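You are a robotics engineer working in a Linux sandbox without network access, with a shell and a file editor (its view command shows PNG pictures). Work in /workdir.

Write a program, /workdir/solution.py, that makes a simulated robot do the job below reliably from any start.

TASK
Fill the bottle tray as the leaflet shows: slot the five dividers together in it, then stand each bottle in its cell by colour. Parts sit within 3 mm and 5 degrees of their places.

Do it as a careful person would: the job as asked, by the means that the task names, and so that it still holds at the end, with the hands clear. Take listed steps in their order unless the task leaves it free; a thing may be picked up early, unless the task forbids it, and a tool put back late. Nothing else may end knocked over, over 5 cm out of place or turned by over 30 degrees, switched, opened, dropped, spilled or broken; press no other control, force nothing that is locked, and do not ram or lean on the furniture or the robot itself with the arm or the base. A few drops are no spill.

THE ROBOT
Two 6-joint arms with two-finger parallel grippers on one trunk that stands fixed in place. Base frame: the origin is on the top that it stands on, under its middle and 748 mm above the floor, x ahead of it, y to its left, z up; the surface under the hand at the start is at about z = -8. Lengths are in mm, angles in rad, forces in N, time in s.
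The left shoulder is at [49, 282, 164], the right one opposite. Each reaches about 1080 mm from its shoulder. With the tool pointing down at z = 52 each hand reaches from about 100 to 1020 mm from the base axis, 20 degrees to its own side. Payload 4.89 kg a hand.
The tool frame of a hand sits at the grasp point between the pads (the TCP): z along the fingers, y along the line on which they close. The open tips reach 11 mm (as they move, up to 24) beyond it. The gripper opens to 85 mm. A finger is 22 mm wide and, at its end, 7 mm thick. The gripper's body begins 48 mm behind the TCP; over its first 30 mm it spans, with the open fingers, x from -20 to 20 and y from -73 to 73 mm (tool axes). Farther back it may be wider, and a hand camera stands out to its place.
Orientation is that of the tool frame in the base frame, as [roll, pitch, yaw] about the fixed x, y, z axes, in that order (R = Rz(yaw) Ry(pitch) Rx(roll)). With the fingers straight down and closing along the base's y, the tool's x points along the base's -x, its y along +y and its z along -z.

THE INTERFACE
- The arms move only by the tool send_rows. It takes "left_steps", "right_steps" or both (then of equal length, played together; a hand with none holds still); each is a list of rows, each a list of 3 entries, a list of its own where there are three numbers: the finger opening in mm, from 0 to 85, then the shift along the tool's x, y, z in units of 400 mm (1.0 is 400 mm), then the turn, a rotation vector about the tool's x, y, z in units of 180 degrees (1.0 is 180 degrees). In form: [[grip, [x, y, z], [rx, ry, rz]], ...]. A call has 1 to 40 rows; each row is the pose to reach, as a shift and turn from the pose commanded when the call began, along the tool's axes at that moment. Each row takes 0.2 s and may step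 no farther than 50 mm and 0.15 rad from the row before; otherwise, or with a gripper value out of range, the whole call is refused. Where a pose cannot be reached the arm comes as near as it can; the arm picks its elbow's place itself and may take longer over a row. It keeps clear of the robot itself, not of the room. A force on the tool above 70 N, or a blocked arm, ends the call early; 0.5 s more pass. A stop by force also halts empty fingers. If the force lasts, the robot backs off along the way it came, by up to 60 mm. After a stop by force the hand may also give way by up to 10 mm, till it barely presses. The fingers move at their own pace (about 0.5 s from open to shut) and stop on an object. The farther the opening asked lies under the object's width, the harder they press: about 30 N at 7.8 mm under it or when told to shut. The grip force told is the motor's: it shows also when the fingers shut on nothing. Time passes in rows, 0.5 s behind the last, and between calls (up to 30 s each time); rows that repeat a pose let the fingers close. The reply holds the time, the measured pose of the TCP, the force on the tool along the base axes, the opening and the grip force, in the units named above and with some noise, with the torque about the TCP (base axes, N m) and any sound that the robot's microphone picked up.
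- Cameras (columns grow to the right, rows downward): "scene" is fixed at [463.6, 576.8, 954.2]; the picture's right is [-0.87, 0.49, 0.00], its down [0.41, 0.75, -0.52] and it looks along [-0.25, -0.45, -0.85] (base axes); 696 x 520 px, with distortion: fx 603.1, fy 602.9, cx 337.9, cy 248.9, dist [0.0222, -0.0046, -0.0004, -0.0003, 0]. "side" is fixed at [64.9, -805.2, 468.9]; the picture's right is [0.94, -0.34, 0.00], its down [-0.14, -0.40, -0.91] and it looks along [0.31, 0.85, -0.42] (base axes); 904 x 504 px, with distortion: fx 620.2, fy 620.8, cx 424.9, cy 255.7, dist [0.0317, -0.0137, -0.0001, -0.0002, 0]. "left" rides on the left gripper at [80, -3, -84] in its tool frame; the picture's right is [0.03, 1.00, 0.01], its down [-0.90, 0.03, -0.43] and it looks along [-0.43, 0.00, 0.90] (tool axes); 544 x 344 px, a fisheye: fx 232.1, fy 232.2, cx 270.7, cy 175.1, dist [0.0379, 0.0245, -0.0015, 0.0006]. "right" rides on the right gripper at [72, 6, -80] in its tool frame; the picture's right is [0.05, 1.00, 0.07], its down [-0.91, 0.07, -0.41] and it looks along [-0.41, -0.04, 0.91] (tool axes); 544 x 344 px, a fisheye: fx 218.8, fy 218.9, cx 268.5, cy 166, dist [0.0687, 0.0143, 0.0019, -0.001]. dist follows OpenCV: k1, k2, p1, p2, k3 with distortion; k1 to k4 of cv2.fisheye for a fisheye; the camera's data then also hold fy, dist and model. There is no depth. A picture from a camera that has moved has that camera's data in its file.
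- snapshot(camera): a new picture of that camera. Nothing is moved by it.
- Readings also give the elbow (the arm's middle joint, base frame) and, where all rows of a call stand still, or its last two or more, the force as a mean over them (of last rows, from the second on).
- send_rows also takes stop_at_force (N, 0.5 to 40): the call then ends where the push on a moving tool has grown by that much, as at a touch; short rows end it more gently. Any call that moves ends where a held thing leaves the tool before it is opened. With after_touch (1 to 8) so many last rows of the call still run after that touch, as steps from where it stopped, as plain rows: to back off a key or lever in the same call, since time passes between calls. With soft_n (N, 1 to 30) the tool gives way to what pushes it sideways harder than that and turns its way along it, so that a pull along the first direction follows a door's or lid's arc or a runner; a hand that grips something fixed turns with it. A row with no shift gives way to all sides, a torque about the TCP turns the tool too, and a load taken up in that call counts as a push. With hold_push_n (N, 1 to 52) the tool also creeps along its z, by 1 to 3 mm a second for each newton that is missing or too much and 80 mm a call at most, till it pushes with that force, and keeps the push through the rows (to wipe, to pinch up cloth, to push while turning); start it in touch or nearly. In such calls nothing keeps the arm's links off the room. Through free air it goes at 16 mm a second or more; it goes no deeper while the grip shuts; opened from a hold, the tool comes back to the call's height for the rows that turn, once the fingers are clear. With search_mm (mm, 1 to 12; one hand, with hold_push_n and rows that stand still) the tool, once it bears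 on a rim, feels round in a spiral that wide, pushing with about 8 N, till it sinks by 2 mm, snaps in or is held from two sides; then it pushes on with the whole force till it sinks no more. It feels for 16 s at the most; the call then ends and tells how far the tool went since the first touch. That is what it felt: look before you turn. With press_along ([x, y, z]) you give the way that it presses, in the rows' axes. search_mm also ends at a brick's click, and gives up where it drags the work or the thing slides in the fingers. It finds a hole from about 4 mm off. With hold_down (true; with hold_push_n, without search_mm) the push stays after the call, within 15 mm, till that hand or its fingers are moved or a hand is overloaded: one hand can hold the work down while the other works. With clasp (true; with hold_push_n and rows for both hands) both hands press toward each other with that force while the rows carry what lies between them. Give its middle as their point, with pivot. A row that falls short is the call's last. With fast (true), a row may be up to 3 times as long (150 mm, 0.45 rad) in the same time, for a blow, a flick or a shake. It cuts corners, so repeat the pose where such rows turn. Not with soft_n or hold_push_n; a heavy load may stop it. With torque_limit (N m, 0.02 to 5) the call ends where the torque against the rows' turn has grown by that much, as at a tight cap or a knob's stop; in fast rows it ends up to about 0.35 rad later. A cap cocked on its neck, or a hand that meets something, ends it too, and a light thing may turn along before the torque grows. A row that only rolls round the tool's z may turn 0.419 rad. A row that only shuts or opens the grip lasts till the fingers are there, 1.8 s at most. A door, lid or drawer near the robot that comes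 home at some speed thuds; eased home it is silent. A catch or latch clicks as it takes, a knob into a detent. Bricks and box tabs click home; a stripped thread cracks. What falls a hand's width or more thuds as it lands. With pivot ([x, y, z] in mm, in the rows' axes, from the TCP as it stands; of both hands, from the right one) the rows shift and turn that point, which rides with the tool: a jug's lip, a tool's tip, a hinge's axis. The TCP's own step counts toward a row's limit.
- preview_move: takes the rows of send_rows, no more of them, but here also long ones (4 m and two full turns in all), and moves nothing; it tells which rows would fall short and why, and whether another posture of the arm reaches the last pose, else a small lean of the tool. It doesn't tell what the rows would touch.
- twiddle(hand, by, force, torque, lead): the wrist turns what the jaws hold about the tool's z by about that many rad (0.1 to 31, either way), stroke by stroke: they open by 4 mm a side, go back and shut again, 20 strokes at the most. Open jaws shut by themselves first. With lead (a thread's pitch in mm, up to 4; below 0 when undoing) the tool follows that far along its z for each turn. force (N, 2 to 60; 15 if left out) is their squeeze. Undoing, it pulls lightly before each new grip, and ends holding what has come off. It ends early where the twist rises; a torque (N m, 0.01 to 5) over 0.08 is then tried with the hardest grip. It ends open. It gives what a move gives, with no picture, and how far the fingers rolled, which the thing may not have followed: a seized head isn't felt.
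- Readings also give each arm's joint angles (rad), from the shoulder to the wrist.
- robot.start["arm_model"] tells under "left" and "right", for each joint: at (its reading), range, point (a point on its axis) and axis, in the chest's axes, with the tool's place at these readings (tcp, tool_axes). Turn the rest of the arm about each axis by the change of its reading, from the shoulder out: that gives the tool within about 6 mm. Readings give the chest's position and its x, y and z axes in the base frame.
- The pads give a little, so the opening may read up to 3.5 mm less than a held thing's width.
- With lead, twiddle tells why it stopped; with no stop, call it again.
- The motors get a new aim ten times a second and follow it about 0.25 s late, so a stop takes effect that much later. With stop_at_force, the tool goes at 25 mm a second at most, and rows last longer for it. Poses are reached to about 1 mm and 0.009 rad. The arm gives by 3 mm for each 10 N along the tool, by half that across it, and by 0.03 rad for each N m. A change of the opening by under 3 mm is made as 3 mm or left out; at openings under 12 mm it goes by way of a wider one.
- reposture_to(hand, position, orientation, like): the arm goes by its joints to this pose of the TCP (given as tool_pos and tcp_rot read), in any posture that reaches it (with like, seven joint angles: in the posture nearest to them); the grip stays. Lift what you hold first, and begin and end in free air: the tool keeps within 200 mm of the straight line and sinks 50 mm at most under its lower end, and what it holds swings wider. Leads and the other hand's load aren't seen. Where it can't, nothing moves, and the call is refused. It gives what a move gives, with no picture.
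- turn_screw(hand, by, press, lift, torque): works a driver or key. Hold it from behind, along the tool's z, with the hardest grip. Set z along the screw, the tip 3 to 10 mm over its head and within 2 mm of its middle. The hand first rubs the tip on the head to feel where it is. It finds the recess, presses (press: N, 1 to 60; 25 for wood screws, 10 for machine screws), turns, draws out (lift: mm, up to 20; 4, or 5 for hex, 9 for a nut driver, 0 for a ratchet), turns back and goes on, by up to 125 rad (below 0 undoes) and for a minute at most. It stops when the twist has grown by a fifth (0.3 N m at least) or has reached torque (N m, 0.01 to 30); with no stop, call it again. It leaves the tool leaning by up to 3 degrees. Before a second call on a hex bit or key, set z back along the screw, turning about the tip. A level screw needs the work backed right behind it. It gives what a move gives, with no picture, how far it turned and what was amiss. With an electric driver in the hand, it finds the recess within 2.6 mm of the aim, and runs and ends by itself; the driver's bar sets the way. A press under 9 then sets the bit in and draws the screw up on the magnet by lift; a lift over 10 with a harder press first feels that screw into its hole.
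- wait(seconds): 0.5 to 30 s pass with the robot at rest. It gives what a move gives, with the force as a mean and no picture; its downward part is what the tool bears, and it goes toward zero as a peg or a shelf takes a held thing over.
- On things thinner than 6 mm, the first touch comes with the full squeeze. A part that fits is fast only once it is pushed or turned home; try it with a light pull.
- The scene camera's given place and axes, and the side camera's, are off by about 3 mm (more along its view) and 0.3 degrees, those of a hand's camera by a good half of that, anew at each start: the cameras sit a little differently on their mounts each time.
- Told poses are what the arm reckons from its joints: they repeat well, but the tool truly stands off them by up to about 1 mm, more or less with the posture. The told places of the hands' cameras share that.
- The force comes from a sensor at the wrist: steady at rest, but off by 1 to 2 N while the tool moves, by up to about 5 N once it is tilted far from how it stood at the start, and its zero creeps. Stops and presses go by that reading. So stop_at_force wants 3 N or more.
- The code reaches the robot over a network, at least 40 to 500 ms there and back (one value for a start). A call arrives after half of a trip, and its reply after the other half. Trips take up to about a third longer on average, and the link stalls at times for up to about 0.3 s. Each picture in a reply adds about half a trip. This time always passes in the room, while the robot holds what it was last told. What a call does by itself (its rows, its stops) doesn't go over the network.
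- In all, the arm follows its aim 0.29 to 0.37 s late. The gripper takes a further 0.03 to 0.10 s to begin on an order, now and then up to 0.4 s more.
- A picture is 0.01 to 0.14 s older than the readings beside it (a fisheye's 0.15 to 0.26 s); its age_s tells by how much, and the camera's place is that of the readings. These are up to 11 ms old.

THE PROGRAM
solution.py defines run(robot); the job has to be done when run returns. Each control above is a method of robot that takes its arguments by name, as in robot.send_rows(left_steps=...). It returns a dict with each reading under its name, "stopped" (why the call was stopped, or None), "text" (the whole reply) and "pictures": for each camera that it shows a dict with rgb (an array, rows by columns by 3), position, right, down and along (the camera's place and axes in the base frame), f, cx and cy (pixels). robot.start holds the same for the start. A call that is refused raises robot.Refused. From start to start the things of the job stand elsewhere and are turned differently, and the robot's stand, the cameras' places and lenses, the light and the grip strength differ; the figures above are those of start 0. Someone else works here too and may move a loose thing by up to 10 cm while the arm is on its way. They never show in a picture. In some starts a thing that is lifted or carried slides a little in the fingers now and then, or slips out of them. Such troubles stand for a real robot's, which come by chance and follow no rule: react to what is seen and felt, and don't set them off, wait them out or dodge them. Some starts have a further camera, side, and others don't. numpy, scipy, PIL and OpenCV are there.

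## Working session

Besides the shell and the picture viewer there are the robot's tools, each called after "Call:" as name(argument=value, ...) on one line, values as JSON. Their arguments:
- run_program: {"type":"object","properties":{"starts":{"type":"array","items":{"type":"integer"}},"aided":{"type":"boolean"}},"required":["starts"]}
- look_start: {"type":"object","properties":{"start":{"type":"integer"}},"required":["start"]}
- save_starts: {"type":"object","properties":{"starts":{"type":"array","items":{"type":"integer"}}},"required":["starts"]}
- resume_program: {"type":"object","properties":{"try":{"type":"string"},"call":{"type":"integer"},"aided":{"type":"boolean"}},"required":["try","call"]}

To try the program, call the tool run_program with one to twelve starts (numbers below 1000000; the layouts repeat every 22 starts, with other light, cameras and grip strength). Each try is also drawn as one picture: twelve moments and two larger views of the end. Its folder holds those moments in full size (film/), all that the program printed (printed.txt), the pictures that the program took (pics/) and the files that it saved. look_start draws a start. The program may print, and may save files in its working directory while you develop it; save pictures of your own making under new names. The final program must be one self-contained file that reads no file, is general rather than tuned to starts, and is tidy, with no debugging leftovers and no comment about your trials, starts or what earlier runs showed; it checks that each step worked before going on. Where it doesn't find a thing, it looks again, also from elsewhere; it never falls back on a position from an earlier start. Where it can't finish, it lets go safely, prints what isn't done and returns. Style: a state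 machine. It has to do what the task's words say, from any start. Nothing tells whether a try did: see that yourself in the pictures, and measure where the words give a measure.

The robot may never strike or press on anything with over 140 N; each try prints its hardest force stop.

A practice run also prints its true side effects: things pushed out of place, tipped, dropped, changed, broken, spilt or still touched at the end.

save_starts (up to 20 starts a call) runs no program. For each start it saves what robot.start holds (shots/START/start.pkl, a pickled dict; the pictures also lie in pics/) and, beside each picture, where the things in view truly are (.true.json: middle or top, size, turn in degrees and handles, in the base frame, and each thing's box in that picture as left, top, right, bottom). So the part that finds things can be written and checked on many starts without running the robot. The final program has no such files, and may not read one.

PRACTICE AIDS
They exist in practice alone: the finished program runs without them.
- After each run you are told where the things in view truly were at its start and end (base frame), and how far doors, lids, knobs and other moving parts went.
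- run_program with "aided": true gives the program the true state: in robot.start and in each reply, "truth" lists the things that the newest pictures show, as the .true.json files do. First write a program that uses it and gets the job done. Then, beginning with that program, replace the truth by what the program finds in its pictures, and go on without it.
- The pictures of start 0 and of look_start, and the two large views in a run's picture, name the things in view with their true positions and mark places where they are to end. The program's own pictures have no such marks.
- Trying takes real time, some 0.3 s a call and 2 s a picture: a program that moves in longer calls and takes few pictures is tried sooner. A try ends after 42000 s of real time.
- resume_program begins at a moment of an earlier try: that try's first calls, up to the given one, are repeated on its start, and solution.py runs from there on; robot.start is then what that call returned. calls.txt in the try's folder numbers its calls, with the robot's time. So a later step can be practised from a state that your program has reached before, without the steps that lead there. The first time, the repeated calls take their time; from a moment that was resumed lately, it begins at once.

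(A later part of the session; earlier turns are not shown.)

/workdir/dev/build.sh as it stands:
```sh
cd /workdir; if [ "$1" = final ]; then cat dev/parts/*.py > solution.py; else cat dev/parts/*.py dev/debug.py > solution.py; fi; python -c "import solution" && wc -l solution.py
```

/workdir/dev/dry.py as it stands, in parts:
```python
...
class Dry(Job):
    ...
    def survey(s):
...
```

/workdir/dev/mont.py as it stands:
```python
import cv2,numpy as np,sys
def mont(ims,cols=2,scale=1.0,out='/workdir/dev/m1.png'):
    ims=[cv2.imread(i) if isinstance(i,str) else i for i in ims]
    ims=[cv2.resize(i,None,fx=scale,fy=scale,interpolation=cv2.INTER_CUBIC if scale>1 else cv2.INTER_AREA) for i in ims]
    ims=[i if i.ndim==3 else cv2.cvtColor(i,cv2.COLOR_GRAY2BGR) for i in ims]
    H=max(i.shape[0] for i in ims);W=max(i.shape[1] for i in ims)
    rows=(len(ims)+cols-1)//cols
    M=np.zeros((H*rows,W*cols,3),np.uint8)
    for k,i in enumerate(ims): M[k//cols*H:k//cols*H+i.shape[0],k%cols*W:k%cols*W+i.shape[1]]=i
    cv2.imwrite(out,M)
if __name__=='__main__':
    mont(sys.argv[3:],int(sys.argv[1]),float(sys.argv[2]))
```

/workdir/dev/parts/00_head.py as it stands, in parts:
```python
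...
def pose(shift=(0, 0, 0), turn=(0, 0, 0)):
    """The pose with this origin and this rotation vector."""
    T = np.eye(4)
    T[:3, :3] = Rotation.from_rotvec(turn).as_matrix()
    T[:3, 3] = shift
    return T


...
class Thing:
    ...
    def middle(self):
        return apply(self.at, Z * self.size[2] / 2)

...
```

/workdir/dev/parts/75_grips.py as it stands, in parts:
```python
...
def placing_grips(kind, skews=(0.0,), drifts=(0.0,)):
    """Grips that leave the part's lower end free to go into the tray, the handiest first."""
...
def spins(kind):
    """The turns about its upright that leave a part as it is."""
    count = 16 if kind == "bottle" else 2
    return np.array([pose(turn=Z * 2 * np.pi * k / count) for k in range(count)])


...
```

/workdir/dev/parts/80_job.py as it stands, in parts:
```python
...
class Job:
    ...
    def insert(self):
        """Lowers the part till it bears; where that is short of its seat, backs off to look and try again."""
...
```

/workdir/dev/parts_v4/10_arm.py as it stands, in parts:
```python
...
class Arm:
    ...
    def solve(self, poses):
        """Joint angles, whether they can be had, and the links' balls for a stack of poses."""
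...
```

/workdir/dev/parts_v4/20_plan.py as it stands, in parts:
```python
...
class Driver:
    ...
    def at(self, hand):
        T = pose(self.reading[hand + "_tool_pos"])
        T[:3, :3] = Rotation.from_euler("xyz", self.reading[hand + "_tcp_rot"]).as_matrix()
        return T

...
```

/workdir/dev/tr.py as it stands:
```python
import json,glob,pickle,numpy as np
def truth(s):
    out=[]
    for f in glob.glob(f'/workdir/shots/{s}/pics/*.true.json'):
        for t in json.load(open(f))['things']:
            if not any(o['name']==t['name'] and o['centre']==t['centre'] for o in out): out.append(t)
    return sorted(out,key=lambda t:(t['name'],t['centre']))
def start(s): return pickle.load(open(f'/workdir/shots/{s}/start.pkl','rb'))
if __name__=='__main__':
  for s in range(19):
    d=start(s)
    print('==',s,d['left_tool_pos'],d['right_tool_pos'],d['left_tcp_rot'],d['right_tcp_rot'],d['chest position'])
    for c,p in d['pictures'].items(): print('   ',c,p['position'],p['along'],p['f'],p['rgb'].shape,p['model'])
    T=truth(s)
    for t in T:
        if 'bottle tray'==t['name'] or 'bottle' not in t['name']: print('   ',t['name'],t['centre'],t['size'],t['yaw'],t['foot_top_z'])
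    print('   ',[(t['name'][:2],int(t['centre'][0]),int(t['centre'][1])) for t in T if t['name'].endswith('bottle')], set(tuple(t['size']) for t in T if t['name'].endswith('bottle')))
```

View /workdir/runs/037_start471/film.png

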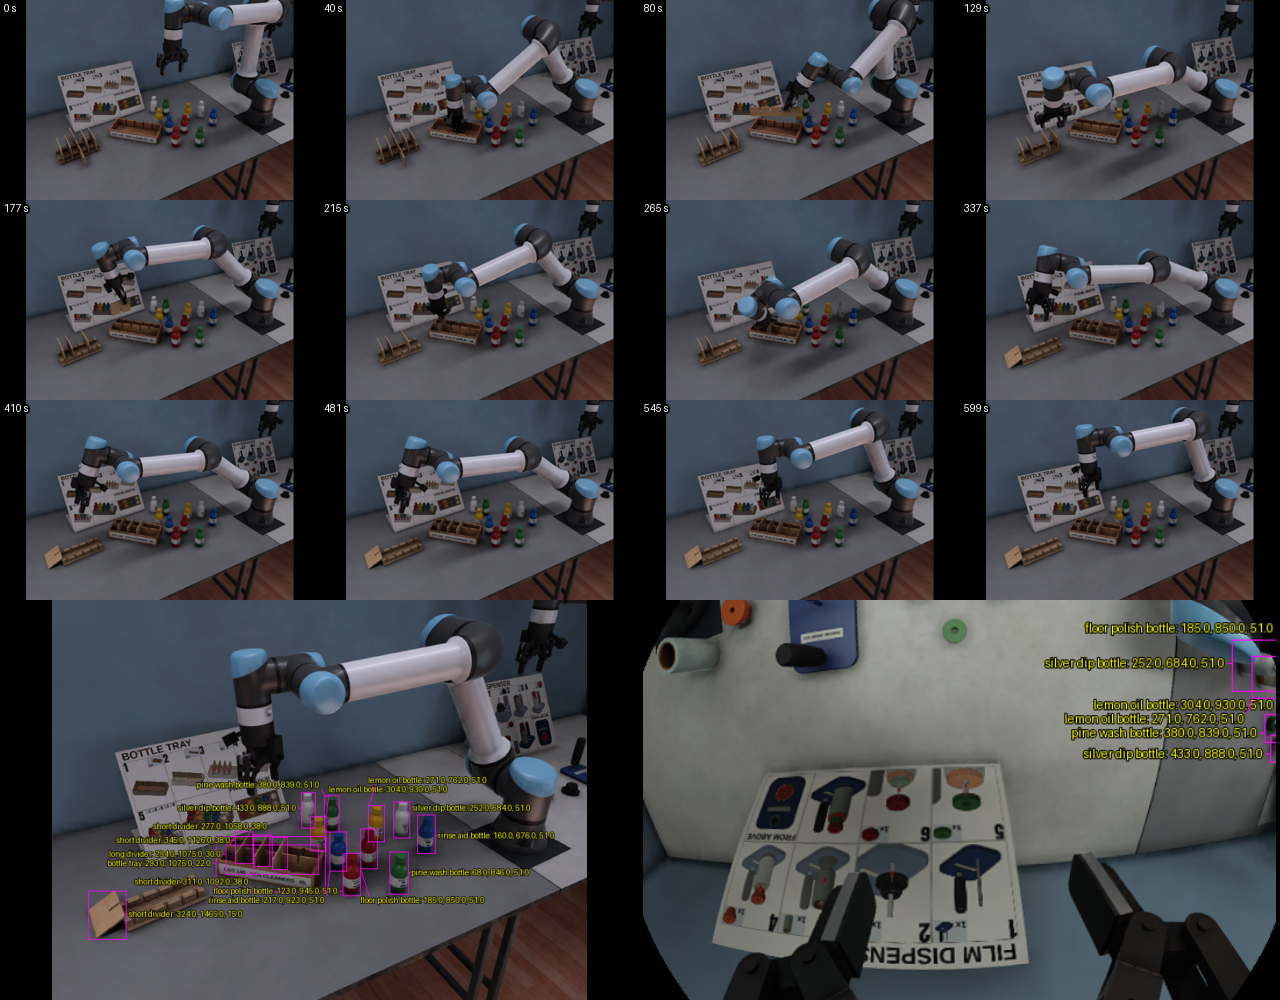

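View /workdir/runs/037_start478/film.png

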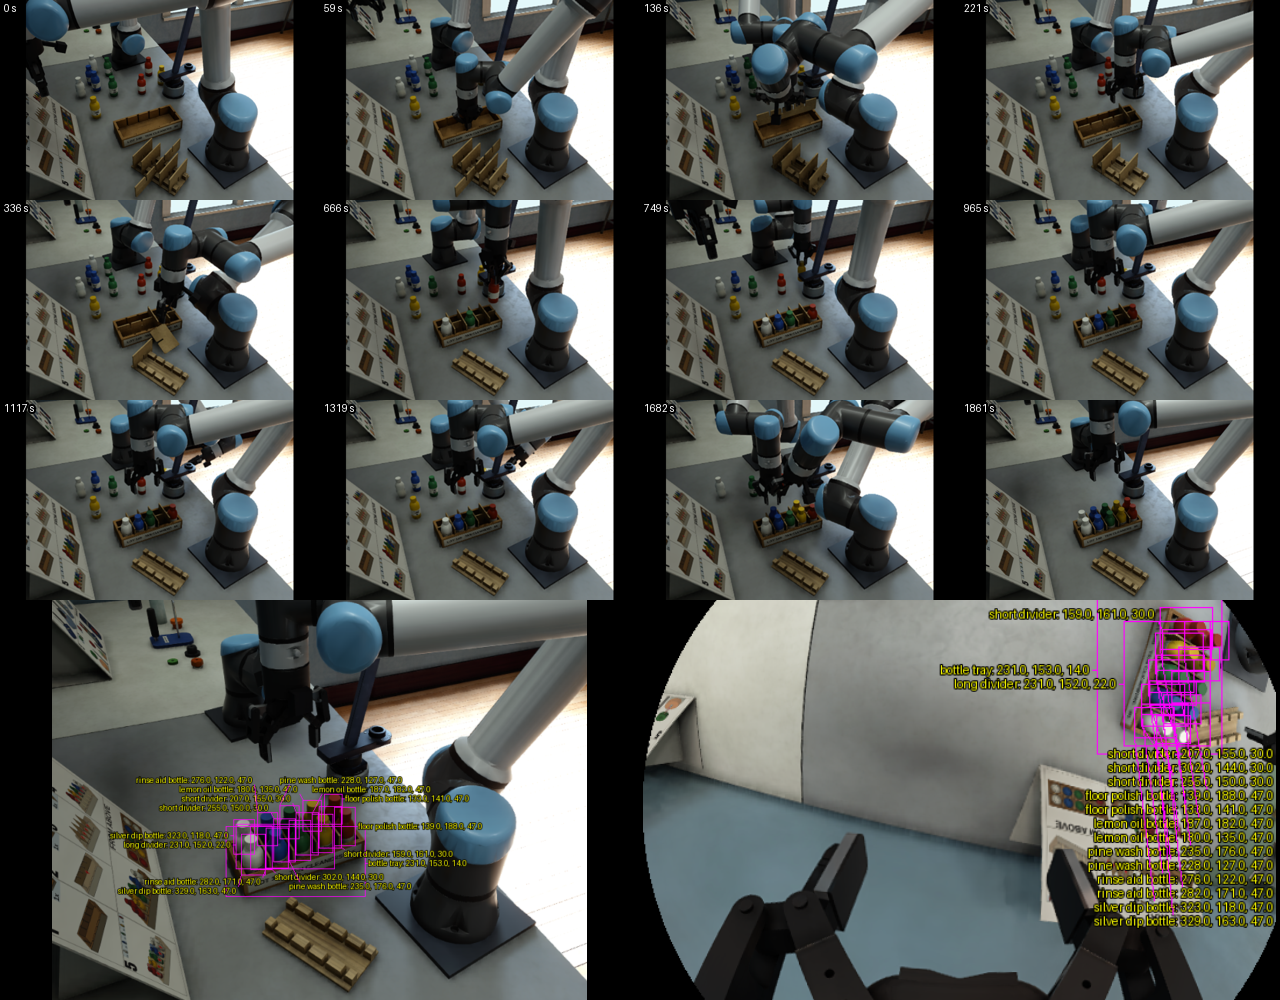

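```bash
cd /workdir/runs/037_start471; awk '$2>255 && $2<345' calls.txt | tr '\n' ';'; ls pics/*.png | tr '\n' ' '; cat ../../dev/dry.py; cat ../../dev/debug.py; cat ../../dev/synth.py
```

```text
209 258.8 s send_rows;210 259.9 s send_rows;211 261.0 s send_rows;212 262.1 s send_rows;213 263.1 s send_rows;214 265.3 s send_rows;215 266.4 s send_rows;216 267.3 s send_rows;217 268.8 s send_rows;218 268.9 s snapshot;219 269.7 s preview_move;220 275.3 s send_rows;221 275.3 s snapshot;222 277.1 s send_rows;223 278.0 s send_rows;224 278.9 s send_rows;225 279.8 s send_rows;226 282.2 s send_rows;227 283.5 s send_rows;228 286.1 s send_rows;229 286.2 s preview_move;230 289.9 s send_rows;231 290.0 s preview_move;232 290.1 s preview_move;233 294.4 s send_rows;234 294.5 s snapshot;235 294.6 s snapshot;236 294.7 s snapshot;237 295.0 s preview_move;238 299.5 s send_rows;239 299.6 s snapshot;240 299.7 s snapshot;241 299.8 s snapshot;242 301.9 s send_rows;243 302.0 s snapshot;244 302.1 s snapshot;245 302.2 s snapshot;246 303.3 s send_rows;247 304.3 s send_rows;248 305.2 s send_rows;249 310.9 s send_rows;250 312.0 s send_rows;251 313.1 s send_rows;252 314.2 s send_rows;253 315.2 s send_rows;254 317.6 s send_rows;255 318.7 s send_rows;256 319.6 s send_rows;257 321.2 s send_rows;258 321.2 s snapshot;259 322.2 s preview_move;260 326.1 s send_rows;261 326.2 s snapshot;262 327.9 s send_rows;263 328.8 s send_rows;264 328.9 s preview_move;265 332.0 s send_rows;266 332.1 s snapshot;267 332.2 s preview_move;268 334.6 s send_rows;269 334.6 s snapshot;270 334.8 s preview_move;271 337.1 s send_rows;272 337.2 s snapshot;273 337.3 s snapshot;274 337.4 s snapshot;275 341.2 s preview_move;276 344.3 s send_rows;277 344.4 s snapshot;278 344.5 s preview_move;pics/000_left.png pics/000_right.png pics/000_scene.png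 pics/000_side.png pics/006_left.png pics/009_left.png pics/013_left.png pics/016_left.png pics/020_left.png pics/021_scene.png pics/022_side.png pics/026_left.png pics/034_left.png pics/038_left.png pics/041_left.png pics/046_left.png pics/061_left.png pics/062_scene.png pics/063_side.png pics/067_left.png pics/068_scene.png pics/069_side.png pics/071_left.png pics/072_scene.png pics/073_side.png pics/083_left.png pics/087_left.png pics/092_left.png pics/096_left.png pics/099_left.png pics/102_left.png pics/103_scene.png pics/104_side.png pics/108_left.png pics/111_left.png pics/114_left.png pics/118_left.png pics/121_left.png pics/125_left.png pics/128_left.png pics/132_left.png pics/135_left.png pics/150_left.png pics/151_scene.png pics/152_side.png pics/155_left.png pics/156_scene.png pics/157_side.png pics/159_left.png pics/160_scene.png pics/161_side.png pics/167_left.png pics/168_scene.png pics/169_side.png pics/175_left.png pics/176_scene.png pics/177_side.png pics/183_left.png pics/184_scene.png pics/185_side.png pics/199_left.png pics/202_left.png pics/217_left.png pics/218_scene.png pics/219_side.png pics/222_left.png pics/223_scene.png pics/224_side.png pics/226_left.png pics/227_scene.png pics/228_side.png pics/242_left.png pics/245_left.png pics/259_left.png pics/260_scene.png pics/261_side.png pics/264_left.png pics/265_scene.png pics/266_side.png pics/268_left.png pics/269_scene.png pics/270_side.png pics/284_left.png pics/287_left.png pics/292_left.png pics/295_left.png pics/299_left.png pics/300_scene.png pics/301_side.png pics/304_left.png pics/307_left.png pics/310_left.png pics/314_left.png pics/317_left.png pics/320_left.png pics/323_left.png pics/324_scene.png pics/325_side.png pics/328_left.png pics/331_left.png pics/334_left.png pics/337_left.png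 pics/341_left.png pics/344_left.png pics/347_left.png pics/348_scene.png pics/349_side.png pics/352_left.png pics/355_left.png pics/358_left.png pics/361_left.png pics/365_left.png pics/368_left.png pics/371_left.png pics/372_scene.png pics/373_side.png pics/376_left.png pics/379_left.png pics/382_left.png pics/385_left.png pics/389_left.png pics/392_left.png pics/395_left.png pics/396_scene.png pics/397_side.png pics/400_left.png pics/403_left.png pics/406_left.png pics/409_left.png pics/412_left.png pics/416_left.png pics/419_left.png pics/420_scene.png pics/421_side.png pics/424_left.png pics/427_left.png pics/430_left.png pics/433_left.png pics/436_left.png pics/440_left.png pics/443_left.png pics/444_scene.png pics/445_side.png pics/448_left.png pics/451_left.png pics/454_left.png pics/457_left.png pics/460_left.png pics/464_left.png pics/467_left.png pics/470_left.png from common import *
import tr
LEAF=pickle.load(open('leaf.pkl','rb'))
class Fake:
    class Refused(Exception): pass
    def __init__(s,st):
        s.start=tr.start(st); s.r={k:v for k,v in s.start.items() if k!='pictures'}; s.rows=0; s.width=None
    def preview_move(s,**k): return dict(text='')
    def send_rows(s,**k):
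        for h in HANDS:
            if h+'_steps' in k:
                g,sh,tu=k[h+'_steps'][-1]; T=pose(s.r[h+'_tool_pos']); T[:3,:3]=Rotation.from_euler('xyz',s.r[h+'_tcp_rot']).as_matrix()
                T=T@pose(np.array(sh)*400,np.array(tu)*np.pi); s.r[h+'_tool_pos']=T[:3,3].tolist(); s.r[h+'_tcp_rot']=Rotation.from_matrix(T[:3,:3]).as_euler('xyz').tolist()
                s.r[h+'_grip_width']=s.width(h,g); s.r['time_s']+=0.2*len(k[h+'_steps'])+0.7
        return dict(s.r,stopped=None,text='')
class Dry(Job):
    def __init__(s,st):
        f=Fake(st); super().__init__(f); f.width=lambda h,g: max([g]+[m.grip.width for m in (s.move,s.move and s.move.giver) if m and m.hand==h]); s.st=st
        s.hands.view=lambda c:None; s.bench.update=lambda *a,**k:None; s.bench.calibrate=lambda *a:True; s.bench.track_tray=lambda *a:True; s.bench.read_leaflet=lambda *a:None
    def survey(s):
        b=s.bench; T=true_things(tr.truth(s.st)); tray=[t for t in T if t.kind=='tray'][0]; b.table=tray.at[2,3]; b.put_tray(tray.at); b.loose=[t for t in T if t is not tray]; b.place_rack()
        L=LEAF.get(s.st if s.st==163 else {19:41}.get(s.st%22,s.st%22)); b.leaflet=Thing('leaflet',L if L is not None else pose((565,tray.at[1,3],b.table+10),-Z*np.pi/2)@pose(turn=-X*LEAFLET_LEAN))
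        b.places+=[Place('bottle',pose((x,y,TRAY_FLOOR)),c) for (y,x),c in zip(itertools.product(CELL_ROWS,CELL_COLUMNS),COLOURS*2)]
        b.complete=lambda:True
        for h,sd in zip(HANDS,(1,-1)):
            x,y,yaw=MIDDLE_STATIONS[-1]; s.hands.follow(h,[tool_down((x,sd*y,SAFE_HEIGHT),sd*yaw)])
        s.focus=b.tray.middle
        return s.calibrate
    def measure(s,**k): return True
    def fit_held(s,*a): pass
    def check(s): s.hands.move(s.move.hand,[raised(s.hands.aim[s.move.hand],30)]); s.hands.grip(s.move.hand,85.); return s.choose
    def press(s): return s.check
    def inspect(s): return s.finish
    def search(s): s.searches+=1; return s.choose if s.searches<4 else s.finish
def dry(st,verbose=True):
    j=Dry(st); state=j.survey; out=[]; t0=time.time(); worst=0
    while state:
        n=state.__name__; t1=time.time(); state=j.step(state); worst=max(worst,time.time()-t1); m=j.move
        if n=='feel': out.append('feel%d'%j.hands.reading['time_s'])
        if n=='drag': out.append('DRAG')
        if n=='carry' and m: out.append('%s%s%s%s'%(m.part.kind[0] if m.part.kind!='long' else 'G',m.hand[0].upper(),('%d'%m.grip.cost) if m.grip.cost else '',('' if m.watched else '-')+('k%.2f'%(m.grip.slack/22) if m.grip.slack else '')))
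        if n=='recover': out.append('!!')
    print(st,' '.join(out),'t=%d cpu %.0f worst %.1f'%(j.hands.reading['time_s'],time.time()-t0,worst),flush=True); return j
if __name__=='__main__':
    for st in map(int,sys.argv[1:]) if sys.argv[1:] else list(range(19))+[41,20,21]: dry(st)


# ======================= development wrapper (not part of the final program)
import pickle, time, traceback
np.set_printoptions(precision=1, suppress=True, linewidth=200)
TRUE_NAME = {'floor polish bottle': 'red bottle', 'lemon oil bottle': 'yellow bottle', 'pine wash bottle': 'green bottle', 'rinse aid bottle': 'blue bottle', 'silver dip bottle': 'white bottle'}
INJECT = []
DROP_SIDE = False
LOG = open('log.txt', 'w')
def log(*a): print(*a, file=LOG, flush=True)
def run(robot):
    if DROP_SIDE and int(abs(robot.start['left_tool_pos'][0]) * 10) % 2: robot.start['pictures'].pop('side', None); log('no side camera')
    job = Job(robot); hands, bench = job.hands, job.bench; shots = []; cur = {'state': '', 'truth': [], 'fits': []}
    def picture(camera):
        rep = robot.snapshot(camera=camera); p = rep['pictures'][camera]; cur['truth'] = (cur['truth'] if cur.get('t') == hands.reading['time_s'] else []) + (rep.get('truth') or []); cur['t'] = hands.reading['time_s']
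        q = dict(p); q['rgb'] = cv2.imencode('.png', p['rgb'])[1]
        shots.append(dict(cam=camera, tag=cur['state'], pic=q, at={h: hands.at(h) for h in HANDS}, width={h: hands.width(h) for h in HANDS}, truth=rep.get('truth'),
                          things=[(t.kind, t.at.copy(), t.colour) for t in bench.things()], table=bench.table, mounts={k: m.copy() for k, m in bench.mounts.items()},
                          placed=[bool(p.part) for p in bench.places], focus=job.focus, part=job.move and (job.move.part.kind, job.move.part.colour),
                          load={h: l and l.at.copy() for h, l in hands.load.items()}))
        return p
    hands.picture = picture
    fit_init = Fit.__init__
    def logged(self, *a, **k):
        fit_init(self, *a, **k); cur['fits'].append(self)
    Fit.__init__ = logged
    follow = hands.follow
    def follow_logged(hand, way, **k):
        s = follow(hand, way, **k)
        snd = [l for l in hands.reading['text'].split('\n') if 'sound' in l.lower() or 'heard' in l.lower()]
        if s or snd or 'hold_push_n' in k or job.move and job.move.grip.slack and cur['state'] in ('grasp', 'lift') and hands.opening[hand] == 0: log('      stop', hand, hands.at(hand)[:3, 3], 'F', np.array(hands.reading[hand + '_wrist_force']), 'w', hands.width(hand), 'HARD' if 'limit' in (s or '') else (s or '')[:40], snd + [l[50:] for l in hands.reading['text'].split('\n') if 'out of reach' in l], 'short %.1f' % (hands.at(hand)[2, 3] - way[-1][2, 3]))
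        return s
    hands.follow = follow_logged
    reaches = hands.reaches
    def reaches_logged(hand, way):
        ok = reaches(hand, way)
        if not ok: log('      stop PREVIEW', hand, way[0][:3, 3], way[-1][:3, 3], len(way), robot.preview_move(**hands.rows(hand, np.array(way)[:40], True))['text'][:200])
        return ok
    hands.reaches = reaches_logged
    rng = np.random.default_rng(int(abs(robot.start['right_tool_pos'][0] + robot.start['pictures']['left']['f']) * 100)); send = robot.send_rows; inj = {'load': None, 'left': None, 'n': 0}
    odds = INJECT[rng.integers(len(INJECT))] if INJECT and robot.start['left_tool_pos'][1] < 700 else dict(until=5); log('inject', odds)
    class Proxy:
        def __getattr__(self, n): return getattr(robot, n)
        def send_rows(self, **k):
            m = job.move; key = m and m.hand + '_steps'
            if m and hands.load[m.hand] and key in k and cur['state'] in ('grasp', 'lift', 'carry'):
                if inj['load'] is not hands.load[m.hand]:
                    inj['load'] = hands.load[m.hand]; inj['left'] = int(rng.integers(*odds.get('rows', (2, 14)))) if rng.random() < odds.get(m.part.kind, 0) and inj['n'] < odds.get('most', 99) and cur['state'] != 'carry' and bench.rests(m.part) else None
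                if inj['left'] is not None:
                    rows = k[key]; n = inj['left']; inj['left'] -= len(rows)
                    if n < len(rows):
                        inj['left'] = None; inj['n'] += 1; rows = rows[:n] + [[m.grip.width + 14] + r[1:] for r in (rows[n:] + rows[-1:] * 3)[:3]]
                        send(**{key: rows}); rep = send(**{key: [[0.0, [0, 0, 0], [0, 0, 0]]]}); rep['stopped'] = 'INJECTED: the held thing left the tool'; return rep
            return send(**k)
    hands.robot = Proxy()
    hands.robot.Refused = robot.Refused
    def err(t):
        name = 'bottle tray' if t.kind == 'tray' else t.name
        c = [x for x in cur['truth'] if TRUE_NAME.get(x['name'], x['name']) == name]
        if not c: return ''
        x = min(c[::-1], key=lambda x: np.linalg.norm(t.middle - x['centre']))
        return 'err%s tilt %.1f/%s' % (t.middle - x['centre'], np.degrees(t.tilt), x.get('tilt'))
    import builtins, sys
    def spy(*a, **k):
        if 'file' not in k:
            builtins.print('      !!', *a, file=LOG, flush=True); e = sys.exc_info()[1]
            if e and not isinstance(e, Setback): builtins.print(traceback.format_exc(), file=LOG); builtins.print('BUG')
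            if 'INJECTED' in str(a): return
        builtins.print(*a, **k)
    globals()['print'] = spy
    state = job.survey
    try:
        while state:
            name = cur['state'] = state.__name__; cur['fits'] = []; cur['truth'] = []; t0 = time.time(); n0 = len(shots)
            state = job.step(state); m = job.move; out = ''
            own = [f for f in cur['fits'] if m and (f.thing is m.part or f.thing.at is m.part.at)]; tf = [f for f in cur['fits'] if f.thing.kind == 'tray']
            fs = lambda F: ' '.join('%.2f/%.2f/%d' % (f.support, f.end_support, f.count) for f in F[-2:])
            if name in ('survey', 'feel', 'calibrate', 'search', 'inspect', 'examine') and bench.tray: out = 'table %.1f tray %s %s missing %s leaflet %s %s' % (bench.table, err(bench.tray), fs(tf), [s for s in STOCK if bench.missing(*s)], bench.knows_cells(), [(p.name, p.middle, err(p)) for p in bench.loose if not bench.rests(p)]) + (' leads %s' % [l.middle for l in job.leads] if job.leads else '')
            if name in ('choose', 'hand_over') and m: out = '%s at %s by %s w%d p%s dir%s cost %.1f %s%s ' % (m.part.name, m.part.middle, m.hand, m.grip.width, m.grip.point[::2], m.grip.tool[:3, 2], m.cost, 'RELAY' * (m.end_spin is None) + 'skew%.2f' % (m.grip.slack / 22) * bool(m.grip.slack), 'ENGAGED' * int(m.engaged))
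            if name in ('approach', 'align', 'hand_over', 'show') and own: out += '%s %s d%s' % (err(m.part), fs(own), own[-1].state[:6] * [1, 1, 1, 57, 57, 57])
            if name == 'align' and m: out += ' n%d %s' % (len(cur['fits']), 'W' if m.watched else '-')
            if name in ('align', 'check') and tf: out += ' | tray %s %s' % (err(bench.tray).split('tilt')[0], fs(tf))
            if name == 'check' and own: out += ' off %s %s true %s' % (own[-1].state[:2], fs(own), err(m.part))
            if odds.get('until') and sum(bool(p.part) for p in bench.places) >= odds['until'] and name == 'check': state = job.finish
            log('%5.0f %3d %-9s %4.1fs %s' % (hands.reading['time_s'], n0, name, time.time() - t0, out))
    except Exception:
        log(traceback.format_exc()); print(traceback.format_exc()[-600:])
    finally:
        Fit.__init__ = fit_init
        pickle.dump(dict(shots=shots, start={k: v for k, v in robot.start.items() if k != 'pictures'}), open('shots.pkl', 'wb'))
from dry import *
import io,contextlib
BASES=np.array([(60,420),(60,-420)])
def outline(t,m=0):
    h=t.size[:2]/2+m; return apply(t.at,[(x,y,10) for x in np.linspace(-h[0],h[0],13) for y in np.linspace(-h[1],h[1],9)])
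def layout(seed):
    rng=np.random.default_rng(seed); side={0:1,1:-1}.get(seed%10,0)
    while True:
        st=int(rng.choice([s for s in LEAF if s!=9])); T=true_things(tr.truth(st)); L=LEAF[st].copy()
        tray=[t for t in T if t.kind=='tray'][0]; div=[t for t in T if t.kind in('long','short')]; B=[t for t in T if t.kind=='bottle']; lg=[t for t in div if t.kind=='long'][0]
        if len(B)<10: continue
        tray.at=pose((*rng.uniform(-25,25,2),0))@tray.at@pose(turn=Z*rng.uniform(-3,3))
        c=lg.at[:3,3].copy(); M=pose(c+(*rng.uniform(-30,30,2),0),Z*(rng.uniform(-.8,.8)-yaw_of(lg.at)))@pose(-c)
        for t in div: t.at=M@t.at
        for t in B: t.at=pose((*rng.uniform(-12,12,2),0))@t.at
        G=pose((rng.uniform(-40,40),rng.uniform(-110,90)+side*1030,0))
        for t in T: t.at=G@t.at
        L=G@L; rack=Thing('rack',raised(lg.at,-8)); leaf=Thing('leaflet',L)
        P={t:outline(t) for t in (tray,rack,lg)}; C=np.array([t.middle for t in B]); C[:,2]=tray.at[2,3]+10
        pts=np.vstack(list(P.values()))
        if np.linalg.norm(pts[:,None,:2]-BASES,axis=2).min()<88 or np.linalg.norm(C[:,None,:2]-BASES,axis=2).min()<115: continue
        if np.hypot(*pts[:,:2].T).min()<90 or np.hypot(*C[:,:2].T).min()<100 or not 200<tray.middle[0]<360 or lg.middle[0]<185: continue
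        if any(tray.covers(p,35) for p in np.vstack([P[rack],P[lg]])) or any(t.covers(p,55) for t in P for p in C): continue
        if (np.linalg.norm(C[:,None]-C,axis=2)+99*np.eye(10)).min()<56: continue
        if depth_in([leaf],pts).max()>-25 or depth_in([leaf],C).max()>-45: continue
        return st,T,L
class Synth(Dry):
    def __init__(s,seed):
        st,s.T,L=layout(seed); LEAF2[0]=L; super().__init__(st)
    def survey(s):
        import dry as d
        keep=d.true_things; d.true_things=lambda _:s.T; r=super().survey(); d.true_things=keep; s.bench.leaflet.at=LEAF2[0]; return r
LEAF2={}
def synth(seed):
    import dry as d
    keep=d.Dry; d.Dry=Synth; buf=io.StringIO()
    with contextlib.redirect_stdout(buf): j=d.dry(seed)
    d.Dry=keep; return j,buf.getvalue()
if __name__=='__main__':
    for seed in eval(sys.argv[1]):
        j,out=synth(seed); b=j.bench; L=out.strip().split('\n')
        print('OK  ' if 'is filled' in out else 'FAIL',L[-1],'| tray',b.tray.middle[:2].astype(int),'rack',b.rack and b.rack.middle[:2].astype(int),[(p.name,*p.middle[:2].astype(int).tolist()) for p,_ in b.due()],sorted(set(L[:-2])),flush=True)
```

```bash
cd /workdir/runs/037_start471; python - <<'EOF'
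import sys; sys.path.insert(0,'/workdir/dev')
from mont import *
def crop(n): 
    im=cv2.imread('pics/%s.png'%n); im=np.clip(im*1.6,0,255).astype(np.uint8)
    return cv2.resize(im[280:452,20:292],None,fx=2,fy=2) if 'scene' in n else im
mont([crop(n) for n in '227_scene 245_left 260_scene 269_scene 287_left 300_scene 087_left 103_scene 135_left'.split()],3)
EOF
awk '$2>95 && $2<180' calls.txt | tr '\n' ';'
```

```text
66 96.0 s send_rows;67 97.1 s send_rows;68 98.3 s send_rows;69 99.2 s send_rows;70 100.7 s send_rows;71 100.8 s snapshot;72 101.0 s preview_move;73 104.2 s send_rows;74 104.3 s snapshot;75 106.1 s send_rows;76 107.0 s send_rows;77 107.1 s preview_move;78 109.0 s send_rows;79 109.1 s snapshot;80 109.2 s preview_move;81 112.5 s send_rows;82 112.6 s snapshot;83 112.7 s preview_move;84 114.8 s send_rows;85 114.9 s snapshot;86 115.0 s preview_move;87 118.4 s send_rows;88 118.4 s snapshot;89 118.5 s snapshot;90 118.7 s snapshot;91 122.5 s preview_move;92 128.6 s send_rows;93 128.6 s snapshot;94 128.8 s preview_move;95 131.3 s send_rows;96 131.4 s snapshot;97 131.5 s preview_move;98 134.4 s send_rows;99 134.5 s snapshot;100 134.6 s preview_move;101 136.7 s send_rows;102 136.8 s snapshot;103 136.9 s preview_move;104 139.5 s send_rows;105 139.6 s snapshot;106 141.6 s preview_move;107 148.1 s send_rows;108 148.2 s snapshot;109 148.3 s preview_move;110 152.8 s send_rows;111 152.9 s snapshot;112 153.0 s preview_move;113 157.6 s send_rows;114 157.6 s snapshot;115 158.0 s preview_move;116 160.5 s send_rows;117 160.6 s snapshot;118 162.2 s send_rows;119 163.1 s send_rows;120 164.0 s send_rows;121 165.0 s send_rows;122 167.3 s send_rows;123 168.4 s send_rows;124 170.7 s send_rows;125 170.8 s preview_move;126 173.8 s send_rows;127 173.8 s preview_move;128 173.9 s preview_move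;129 176.6 s send_rows;130 176.7 s snapshot;131 176.8 s snapshot;132 176.9 s snapshot;133 177.2 s preview_move;134 179.9 s send_rows;
```

View /workdir/dev/m1.png

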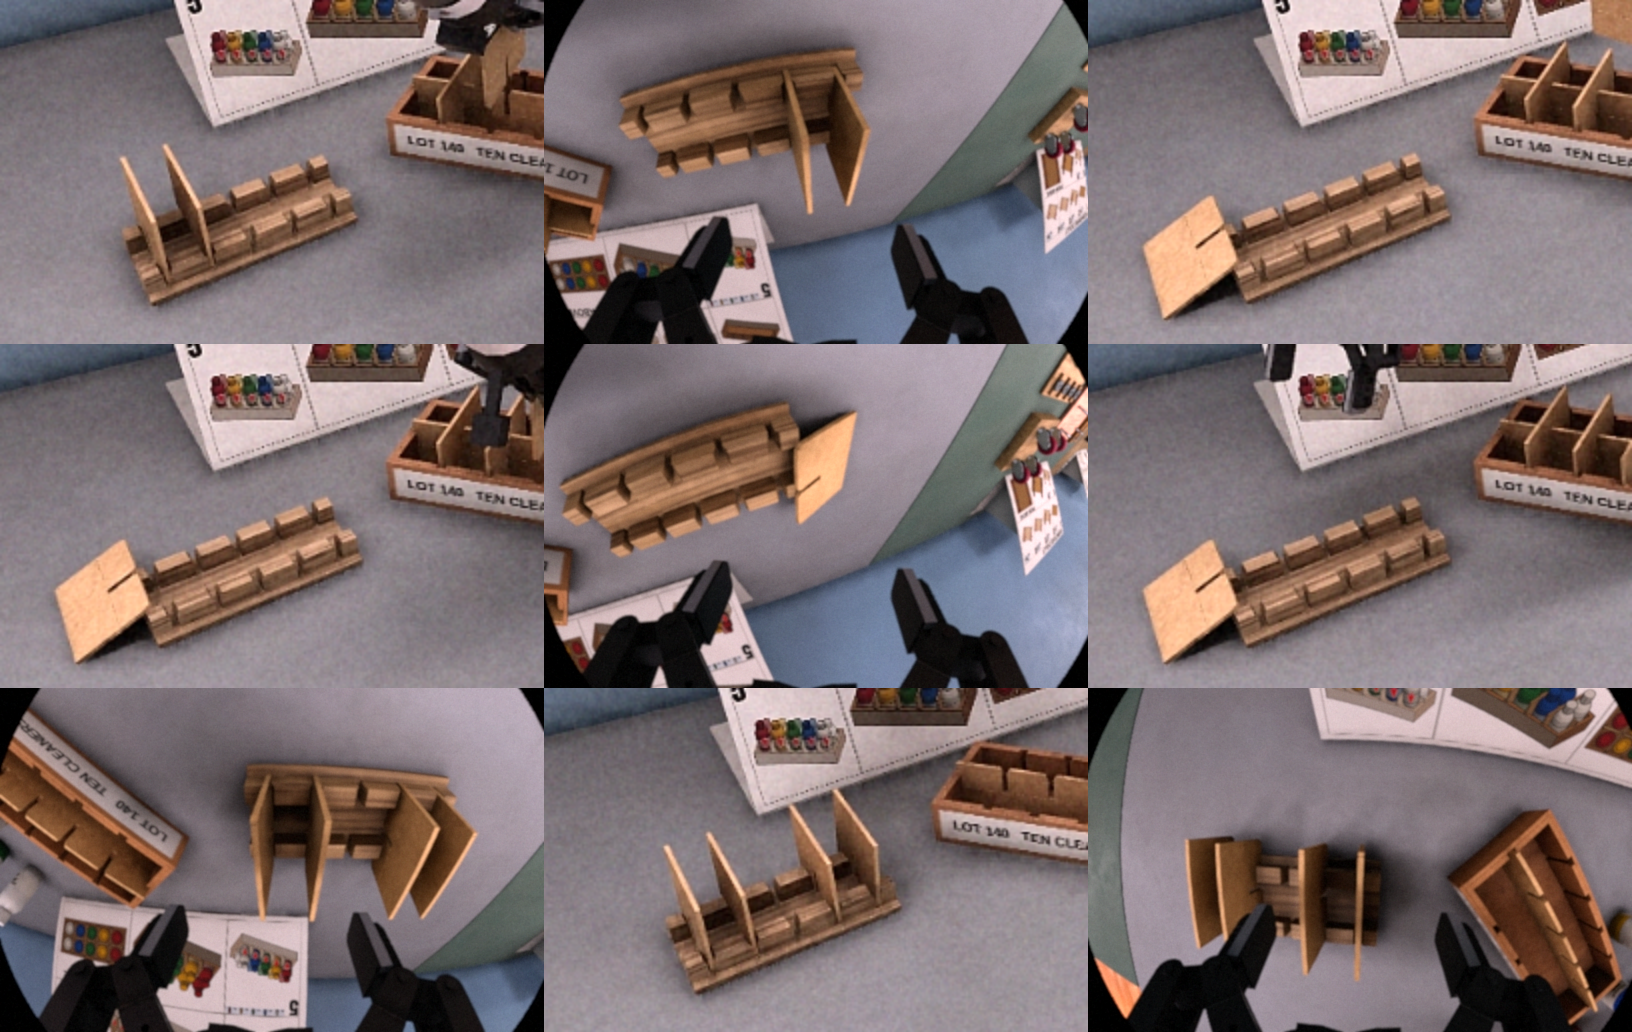

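```bash
cd /workdir; cp solution.py dev/solution_037.py; cat > solution.py <<'EOF'
def run(robot):
    s = robot.start
    print({k: s[k] for k in ('left_tool_pos','left_tcp_rot','left_wrist_force','left_grip_width','left_joint angles') if k in s})
    rep = robot.snapshot(camera='scene'); robot.snapshot(camera='left'); robot.snapshot(camera='side')
    print([(t['centre'], t['tilt']) for t in rep['truth'] if t['name'].startswith('short')])
EOF
```

```text
(no output)
```

Call:
resume_program(try="037_start471", call=227, aided=true)

```text
start 471: the program ran to its end; ended at 284 s after 3 calls; force stops 0; side effects: lot short1 is still touched; picture: runs/038_start471/film.png
truly, at the start (base frame, mm): bottle tray middle [298.0, 1070.0, 22.0], turned 45.0 degrees; long divider middle [320.0, 1359.0, 34.0], turned 1.0 degrees; short divider middle [318.0, 1431.0, 42.0], turned -179.0 degrees; short divider middle [319.0, 1395.0, 42.0], turned 2.0 degrees; short divider middle [320.0, 1323.0, 42.0], turned -179.0 degrees; short divider middle [321.0, 1287.0, 42.0], turned -179.0 degrees; floor polish bottle middle [185.0, 850.0, 51.0], turned -162.0 degrees; floor polish bottle middle [123.0, 945.0, 51.0], turned -175.0 degrees; lemon oil bottle middle [304.0, 930.0, 51.0], turned 5.0 degrees; lemon oil bottle middle [271.0, 762.0, 51.0], turned 6.0 degrees; pine wash bottle middle [380.0, 839.0, 51.0], turned -82.0 degrees; pine wash bottle middle [68.0, 846.0, 51.0], turned -4.0 degrees; rinse aid bottle middle [160.0, 676.0, 51.0], turned 162.0 degrees; rinse aid bottle middle [217.0, 923.0, 51.0], turned 45.0 degrees; silver dip bottle middle [433.0, 888.0, 51.0], turned 12.0 degrees; silver dip bottle middle [252.0, 684.0, 51.0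], turned -178.0 degrees
truly, at the end (base frame, mm): bottle tray middle [293.0, 1075.0, 22.0], turned 45.0 degrees; long divider middle [294.0, 1075.0, 30.0], turned 45.0 degrees; short divider middle [315.0, 1434.0, 44.0], turned -176.0 degrees; short divider middle [316.0, 1394.0, 43.0], turned 4.0 degrees; short divider middle [311.0, 1092.0, 38.0], turned 135.0 degrees; short divider middle [345.0, 1125.0, 38.0], turned 135.0 degrees; floor polish bottle middle [185.0, 850.0, 51.0], turned -162.0 degrees; floor polish bottle middle [123.0, 945.0, 51.0], turned -175.0 degrees; lemon oil bottle middle [304.0, 930.0, 51.0], turned 5.0 degrees; lemon oil bottle middle [271.0, 762.0, 51.0], turned 6.0 degrees; pine wash bottle middle [380.0, 839.0, 51.0], turned -82.0 degrees; pine wash bottle middle [68.0, 846.0, 51.0], turned -4.0 degrees; rinse aid bottle middle [160.0, 676.0, 51.0], turned 162.0 degrees; rinse aid bottle middle [217.0, 923.0, 51.0], turned 45.0 degrees; silver dip bottle middle [433.0, 888.0, 51.0], turned 12.0 degrees; silver dip bottle middle [252.0, 684.0, 51.0], turned -178.0 degrees
{'left_tool_pos': [289.8, 1385.0, 75.9], 'left_tcp_rot': [2.817, 0.536, 3.051], 'left_wrist_force': [0.4, 1.2, 1.9], 'left_grip_width': 6.8, 'left_joint angles': [-1.602, 1.299, 0.0, 0.363, 1.969, 1.025, -1.515]}
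[([315.0, 1433.0, 44.0], 1), ([316.0, 1394.0, 44.0], 9), ([311.0, 1092.0, 38.0], 0), ([345.0, 1125.0, 38.0], 1)]
```

Call:
resume_program(try="037_start471", call=228, aided=true)

```text
start 471: the program ran to its end; ended at 286 s after 3 calls; force stops 0; side effects: lot short1 is still touched; picture: runs/039_start471/film.png
truly, at the start (base frame, mm): bottle tray middle [298.0, 1070.0, 22.0], turned 45.0 degrees; long divider middle [320.0, 1359.0, 34.0], turned 1.0 degrees; short divider middle [318.0, 1431.0, 42.0], turned -179.0 degrees; short divider middle [319.0, 1395.0, 42.0], turned 2.0 degrees; short divider middle [320.0, 1323.0, 42.0], turned -179.0 degrees; short divider middle [321.0, 1287.0, 42.0], turned -179.0 degrees; floor polish bottle middle [185.0, 850.0, 51.0], turned -162.0 degrees; floor polish bottle middle [123.0, 945.0, 51.0], turned -175.0 degrees; lemon oil bottle middle [304.0, 930.0, 51.0], turned 5.0 degrees; lemon oil bottle middle [271.0, 762.0, 51.0], turned 6.0 degrees; pine wash bottle middle [380.0, 839.0, 51.0], turned -82.0 degrees; pine wash bottle middle [68.0, 846.0, 51.0], turned -4.0 degrees; rinse aid bottle middle [160.0, 676.0, 51.0], turned 162.0 degrees; rinse aid bottle middle [217.0, 923.0, 51.0], turned 45.0 degrees; silver dip bottle middle [433.0, 888.0, 51.0], turned 12.0 degrees; silver dip bottle middle [252.0, 684.0, 51.0], turned -178.0 degrees
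truly, at the end (base frame, mm): bottle tray middle [293.0, 1075.0, 22.0], turned 45.0 degrees; long divider middle [294.0, 1075.0, 30.0], turned 45.0 degrees; short divider middle [324.0, 1465.0, 15.0], turned -179.0 degrees; short divider middle [318.0, 1357.0, 122.0], turned 4.0 degrees; short divider middle [311.0, 1092.0, 38.0], turned 135.0 degrees; short divider middle [345.0, 1125.0, 38.0], turned 135.0 degrees; floor polish bottle middle [185.0, 850.0, 51.0], turned -162.0 degrees; floor polish bottle middle [123.0, 945.0, 51.0], turned -175.0 degrees; lemon oil bottle middle [304.0, 930.0, 51.0], turned 5.0 degrees; lemon oil bottle middle [271.0, 762.0, 51.0], turned 6.0 degrees; pine wash bottle middle [380.0, 839.0, 51.0], turned -82.0 degrees; pine wash bottle middle [68.0, 846.0, 51.0], turned -4.0 degrees; rinse aid bottle middle [160.0, 676.0, 51.0], turned 162.0 degrees; rinse aid bottle middle [217.0, 923.0, 51.0], turned 45.0 degrees; silver dip bottle middle [433.0, 888.0, 51.0], turned 12.0 degrees; silver dip bottle middle [252.0, 684.0, 51.0], turned -178.0 degrees
{'left_tool_pos': [292.3, 1345.0, 153.1], 'left_tcp_rot': [2.805, 0.53, 3.041], 'left_wrist_force': [-0.3, 1.2, -1.3], 'left_grip_width': 4.2, 'left_joint angles': [-1.6, 1.058, 0.0, 0.651, 2.023, 1.028, -1.52]}
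[([324.0, 1465.0, 15.0], 115), ([318.0, 1357.0, 122.0], 17), ([311.0, 1092.0, 38.0], 0), ([345.0, 1125.0, 38.0], 1)]
```

```bash
cd /workdir/dev; sh build.sh final; cat common.py | head -20; cat > t_pull.py <<'EOF'
from dry import *
j=Dry(9); j.survey(); b=j.bench; arm=j.hands.arms['left']
D=sorted([p for p in b.loose if p.kind!='bottle'],key=lambda p:p.middle[1])
print([p.middle.round() for p in D], arm.base)
def need(p,M,leans):
    for s in np.arange(0,0.7,0.02):
        for g in placing_grips(p.kind,(s,-s)):
            if arm.solve(M@p.at@spins(p.kind)@g.taking)[1].any(): return '%.2f(l%.1f)'%(s,np.arccos(-g.tool[2,2]))
c=D[2].middle
for d in (0,25,40):
  for t in (0,-0.2,-0.3,-0.4,-0.45):
    M=pose(c-Y*d,Z*t)@pose(-c)
    print(d,t,[need(p,M,0) for p in D])
EOF
python t_pull.py; python dry.py 9
```

```text
2377 solution.py
import sys,glob,pickle,time
sys.path.insert(0,'/workdir/dev')
from mont import mont
exec(compile(''.join(open(f).read() for f in sorted(glob.glob('/workdir/dev/parts/*.py'))),'/workdir/dev/all.py','exec'))
open('/workdir/dev/all.py','w').write(''.join(open(f).read() for f in sorted(glob.glob('/workdir/dev/parts/*.py'))))
np.set_printoptions(precision=2,suppress=True,linewidth=200)
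NAMES={'floor':'red','lemon':'yellow','pine':'green','rinse':'blue','silver':'white'}
def true_things(truth):
    out=[]
    for t in truth:
        kind={'bottle tray':'tray','long divider':'long','short divider':'short'}.get(t['name'],'bottle' if t['name'].endswith(' bottle') and t['name'].split()[0] in NAMES else None)
        if kind: out.append(Thing(kind,pose(t['centre'][:2]+[t['foot_top_z'][0]],Z*np.radians(t['yaw'])),NAMES.get(t['name'].split()[0])))
    return out
def load(s):
    D=pickle.load(open(glob.glob(f'/workdir/runs/00[67]_start{s}/shots.pkl')[0],'rb'))
    arms={h:Arm(h,D['start']) for h in HANDS}; mounts={h:np.zeros(6) for h in HANDS+('scene',)}; V=[]
    for x in D['shots']:
        h=x['cam'] if x['cam'] in HANDS else None
        balls=np.vstack([arms[a].balls(x['at'][a],x['width'][a]) if a!=h else arms[a].solve(x['at'][a][None])[2][0][0] for a in HANDS])
        v=View(x['cam'],x['pic'],mounts[x['cam']],-4,balls,x['at'].get(h),x['width'].get(h)); v.tag=x['tag']; V.append(v)
[array([ 321., 1287.,   38.]), array([ 320., 1323.,   38.]), array([ 320., 1359.,   30.]), array([ 319., 1395.,   38.]), array([ 318., 1431.,   38.])] [ 59.9 420.  164. ]
0 0 ['0.00(l0.0)', '0.00(l0.5)', '0.10(l0.8)', '0.28(l0.5)', '0.50(l0.3)']
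0 -0.2 ['0.00(l0.0)', '0.10(l0.3)', '0.24(l0.3)', '0.40(l0.3)', '0.60(l0.0)']
0 -0.3 ['0.00(l0.0)', '0.12(l0.0)', '0.26(l0.0)', '0.42(l0.0)', '0.60(l0.0)']
0 -0.4 ['0.00(l0.0)', '0.10(l0.3)', '0.24(l0.3)', '0.40(l0.0)', '0.58(l0.0)']
0 -0.45 ['0.00(l0.0)', '0.06(l0.5)', '0.22(l0.3)', '0.40(l0.0)', '0.58(l0.0)']
25 0 ['0.00(l0.0)', '0.00(l0.3)', '0.00(l0.8)', '0.14(l0.8)', '0.36(l0.5)']
25 -0.2 ['0.00(l0.0)', '0.00(l0.5)', '0.14(l0.3)', '0.30(l0.0)', '0.46(l0.0)']
25 -0.3 ['0.00(l0.0)', '0.02(l0.3)', '0.16(l0.0)', '0.32(l0.0)', '0.48(l0.0)']
25 -0.4 ['0.00(l0.0)', '0.00(l0.3)', '0.14(l0.3)', '0.30(l0.0)', '0.46(l0.0)']
25 -0.45 ['0.00(l0.0)', '0.00(l0.3)', '0.12(l0.3)', '0.28(l0.3)', '0.46(l0.0)']
40 0 ['0.00(l0.0)', '0.00(l0.0)', '0.00(l0.5)', '0.06(l0.8)', '0.28(l0.5)']
40 -0.2 ['0.00(l0.0)', '0.00(l0.0)', '0.08(l0.3)', '0.24(l0.0)', '0.40(l0.0)']
40 -0.3 ['0.00(l0.0)', '0.00(l0.0)', '0.10(l0.0)', '0.26(l0.0)', '0.40(l0.0)']
40 -0.4 ['0.00(l0.0)', '0.00(l0.0)', '0.08(l0.3)', '0.24(l0.0)', '0.40(l0.0)']
40 -0.45 ['0.00(l0.0)', '0.00(l0.0)', '0.04(l0.8)', '0.22(l0.3)', '0.38(l0.3)']
The tray is filled.
9 GL18-k0.13 sL6- sL11-k0.07 sL11-k0.29 sL6-k0.52 bL- bL- bL- bL- bL- bL- bL- bL- bL- bL- t=434 cpu 9 worst 2.2
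```

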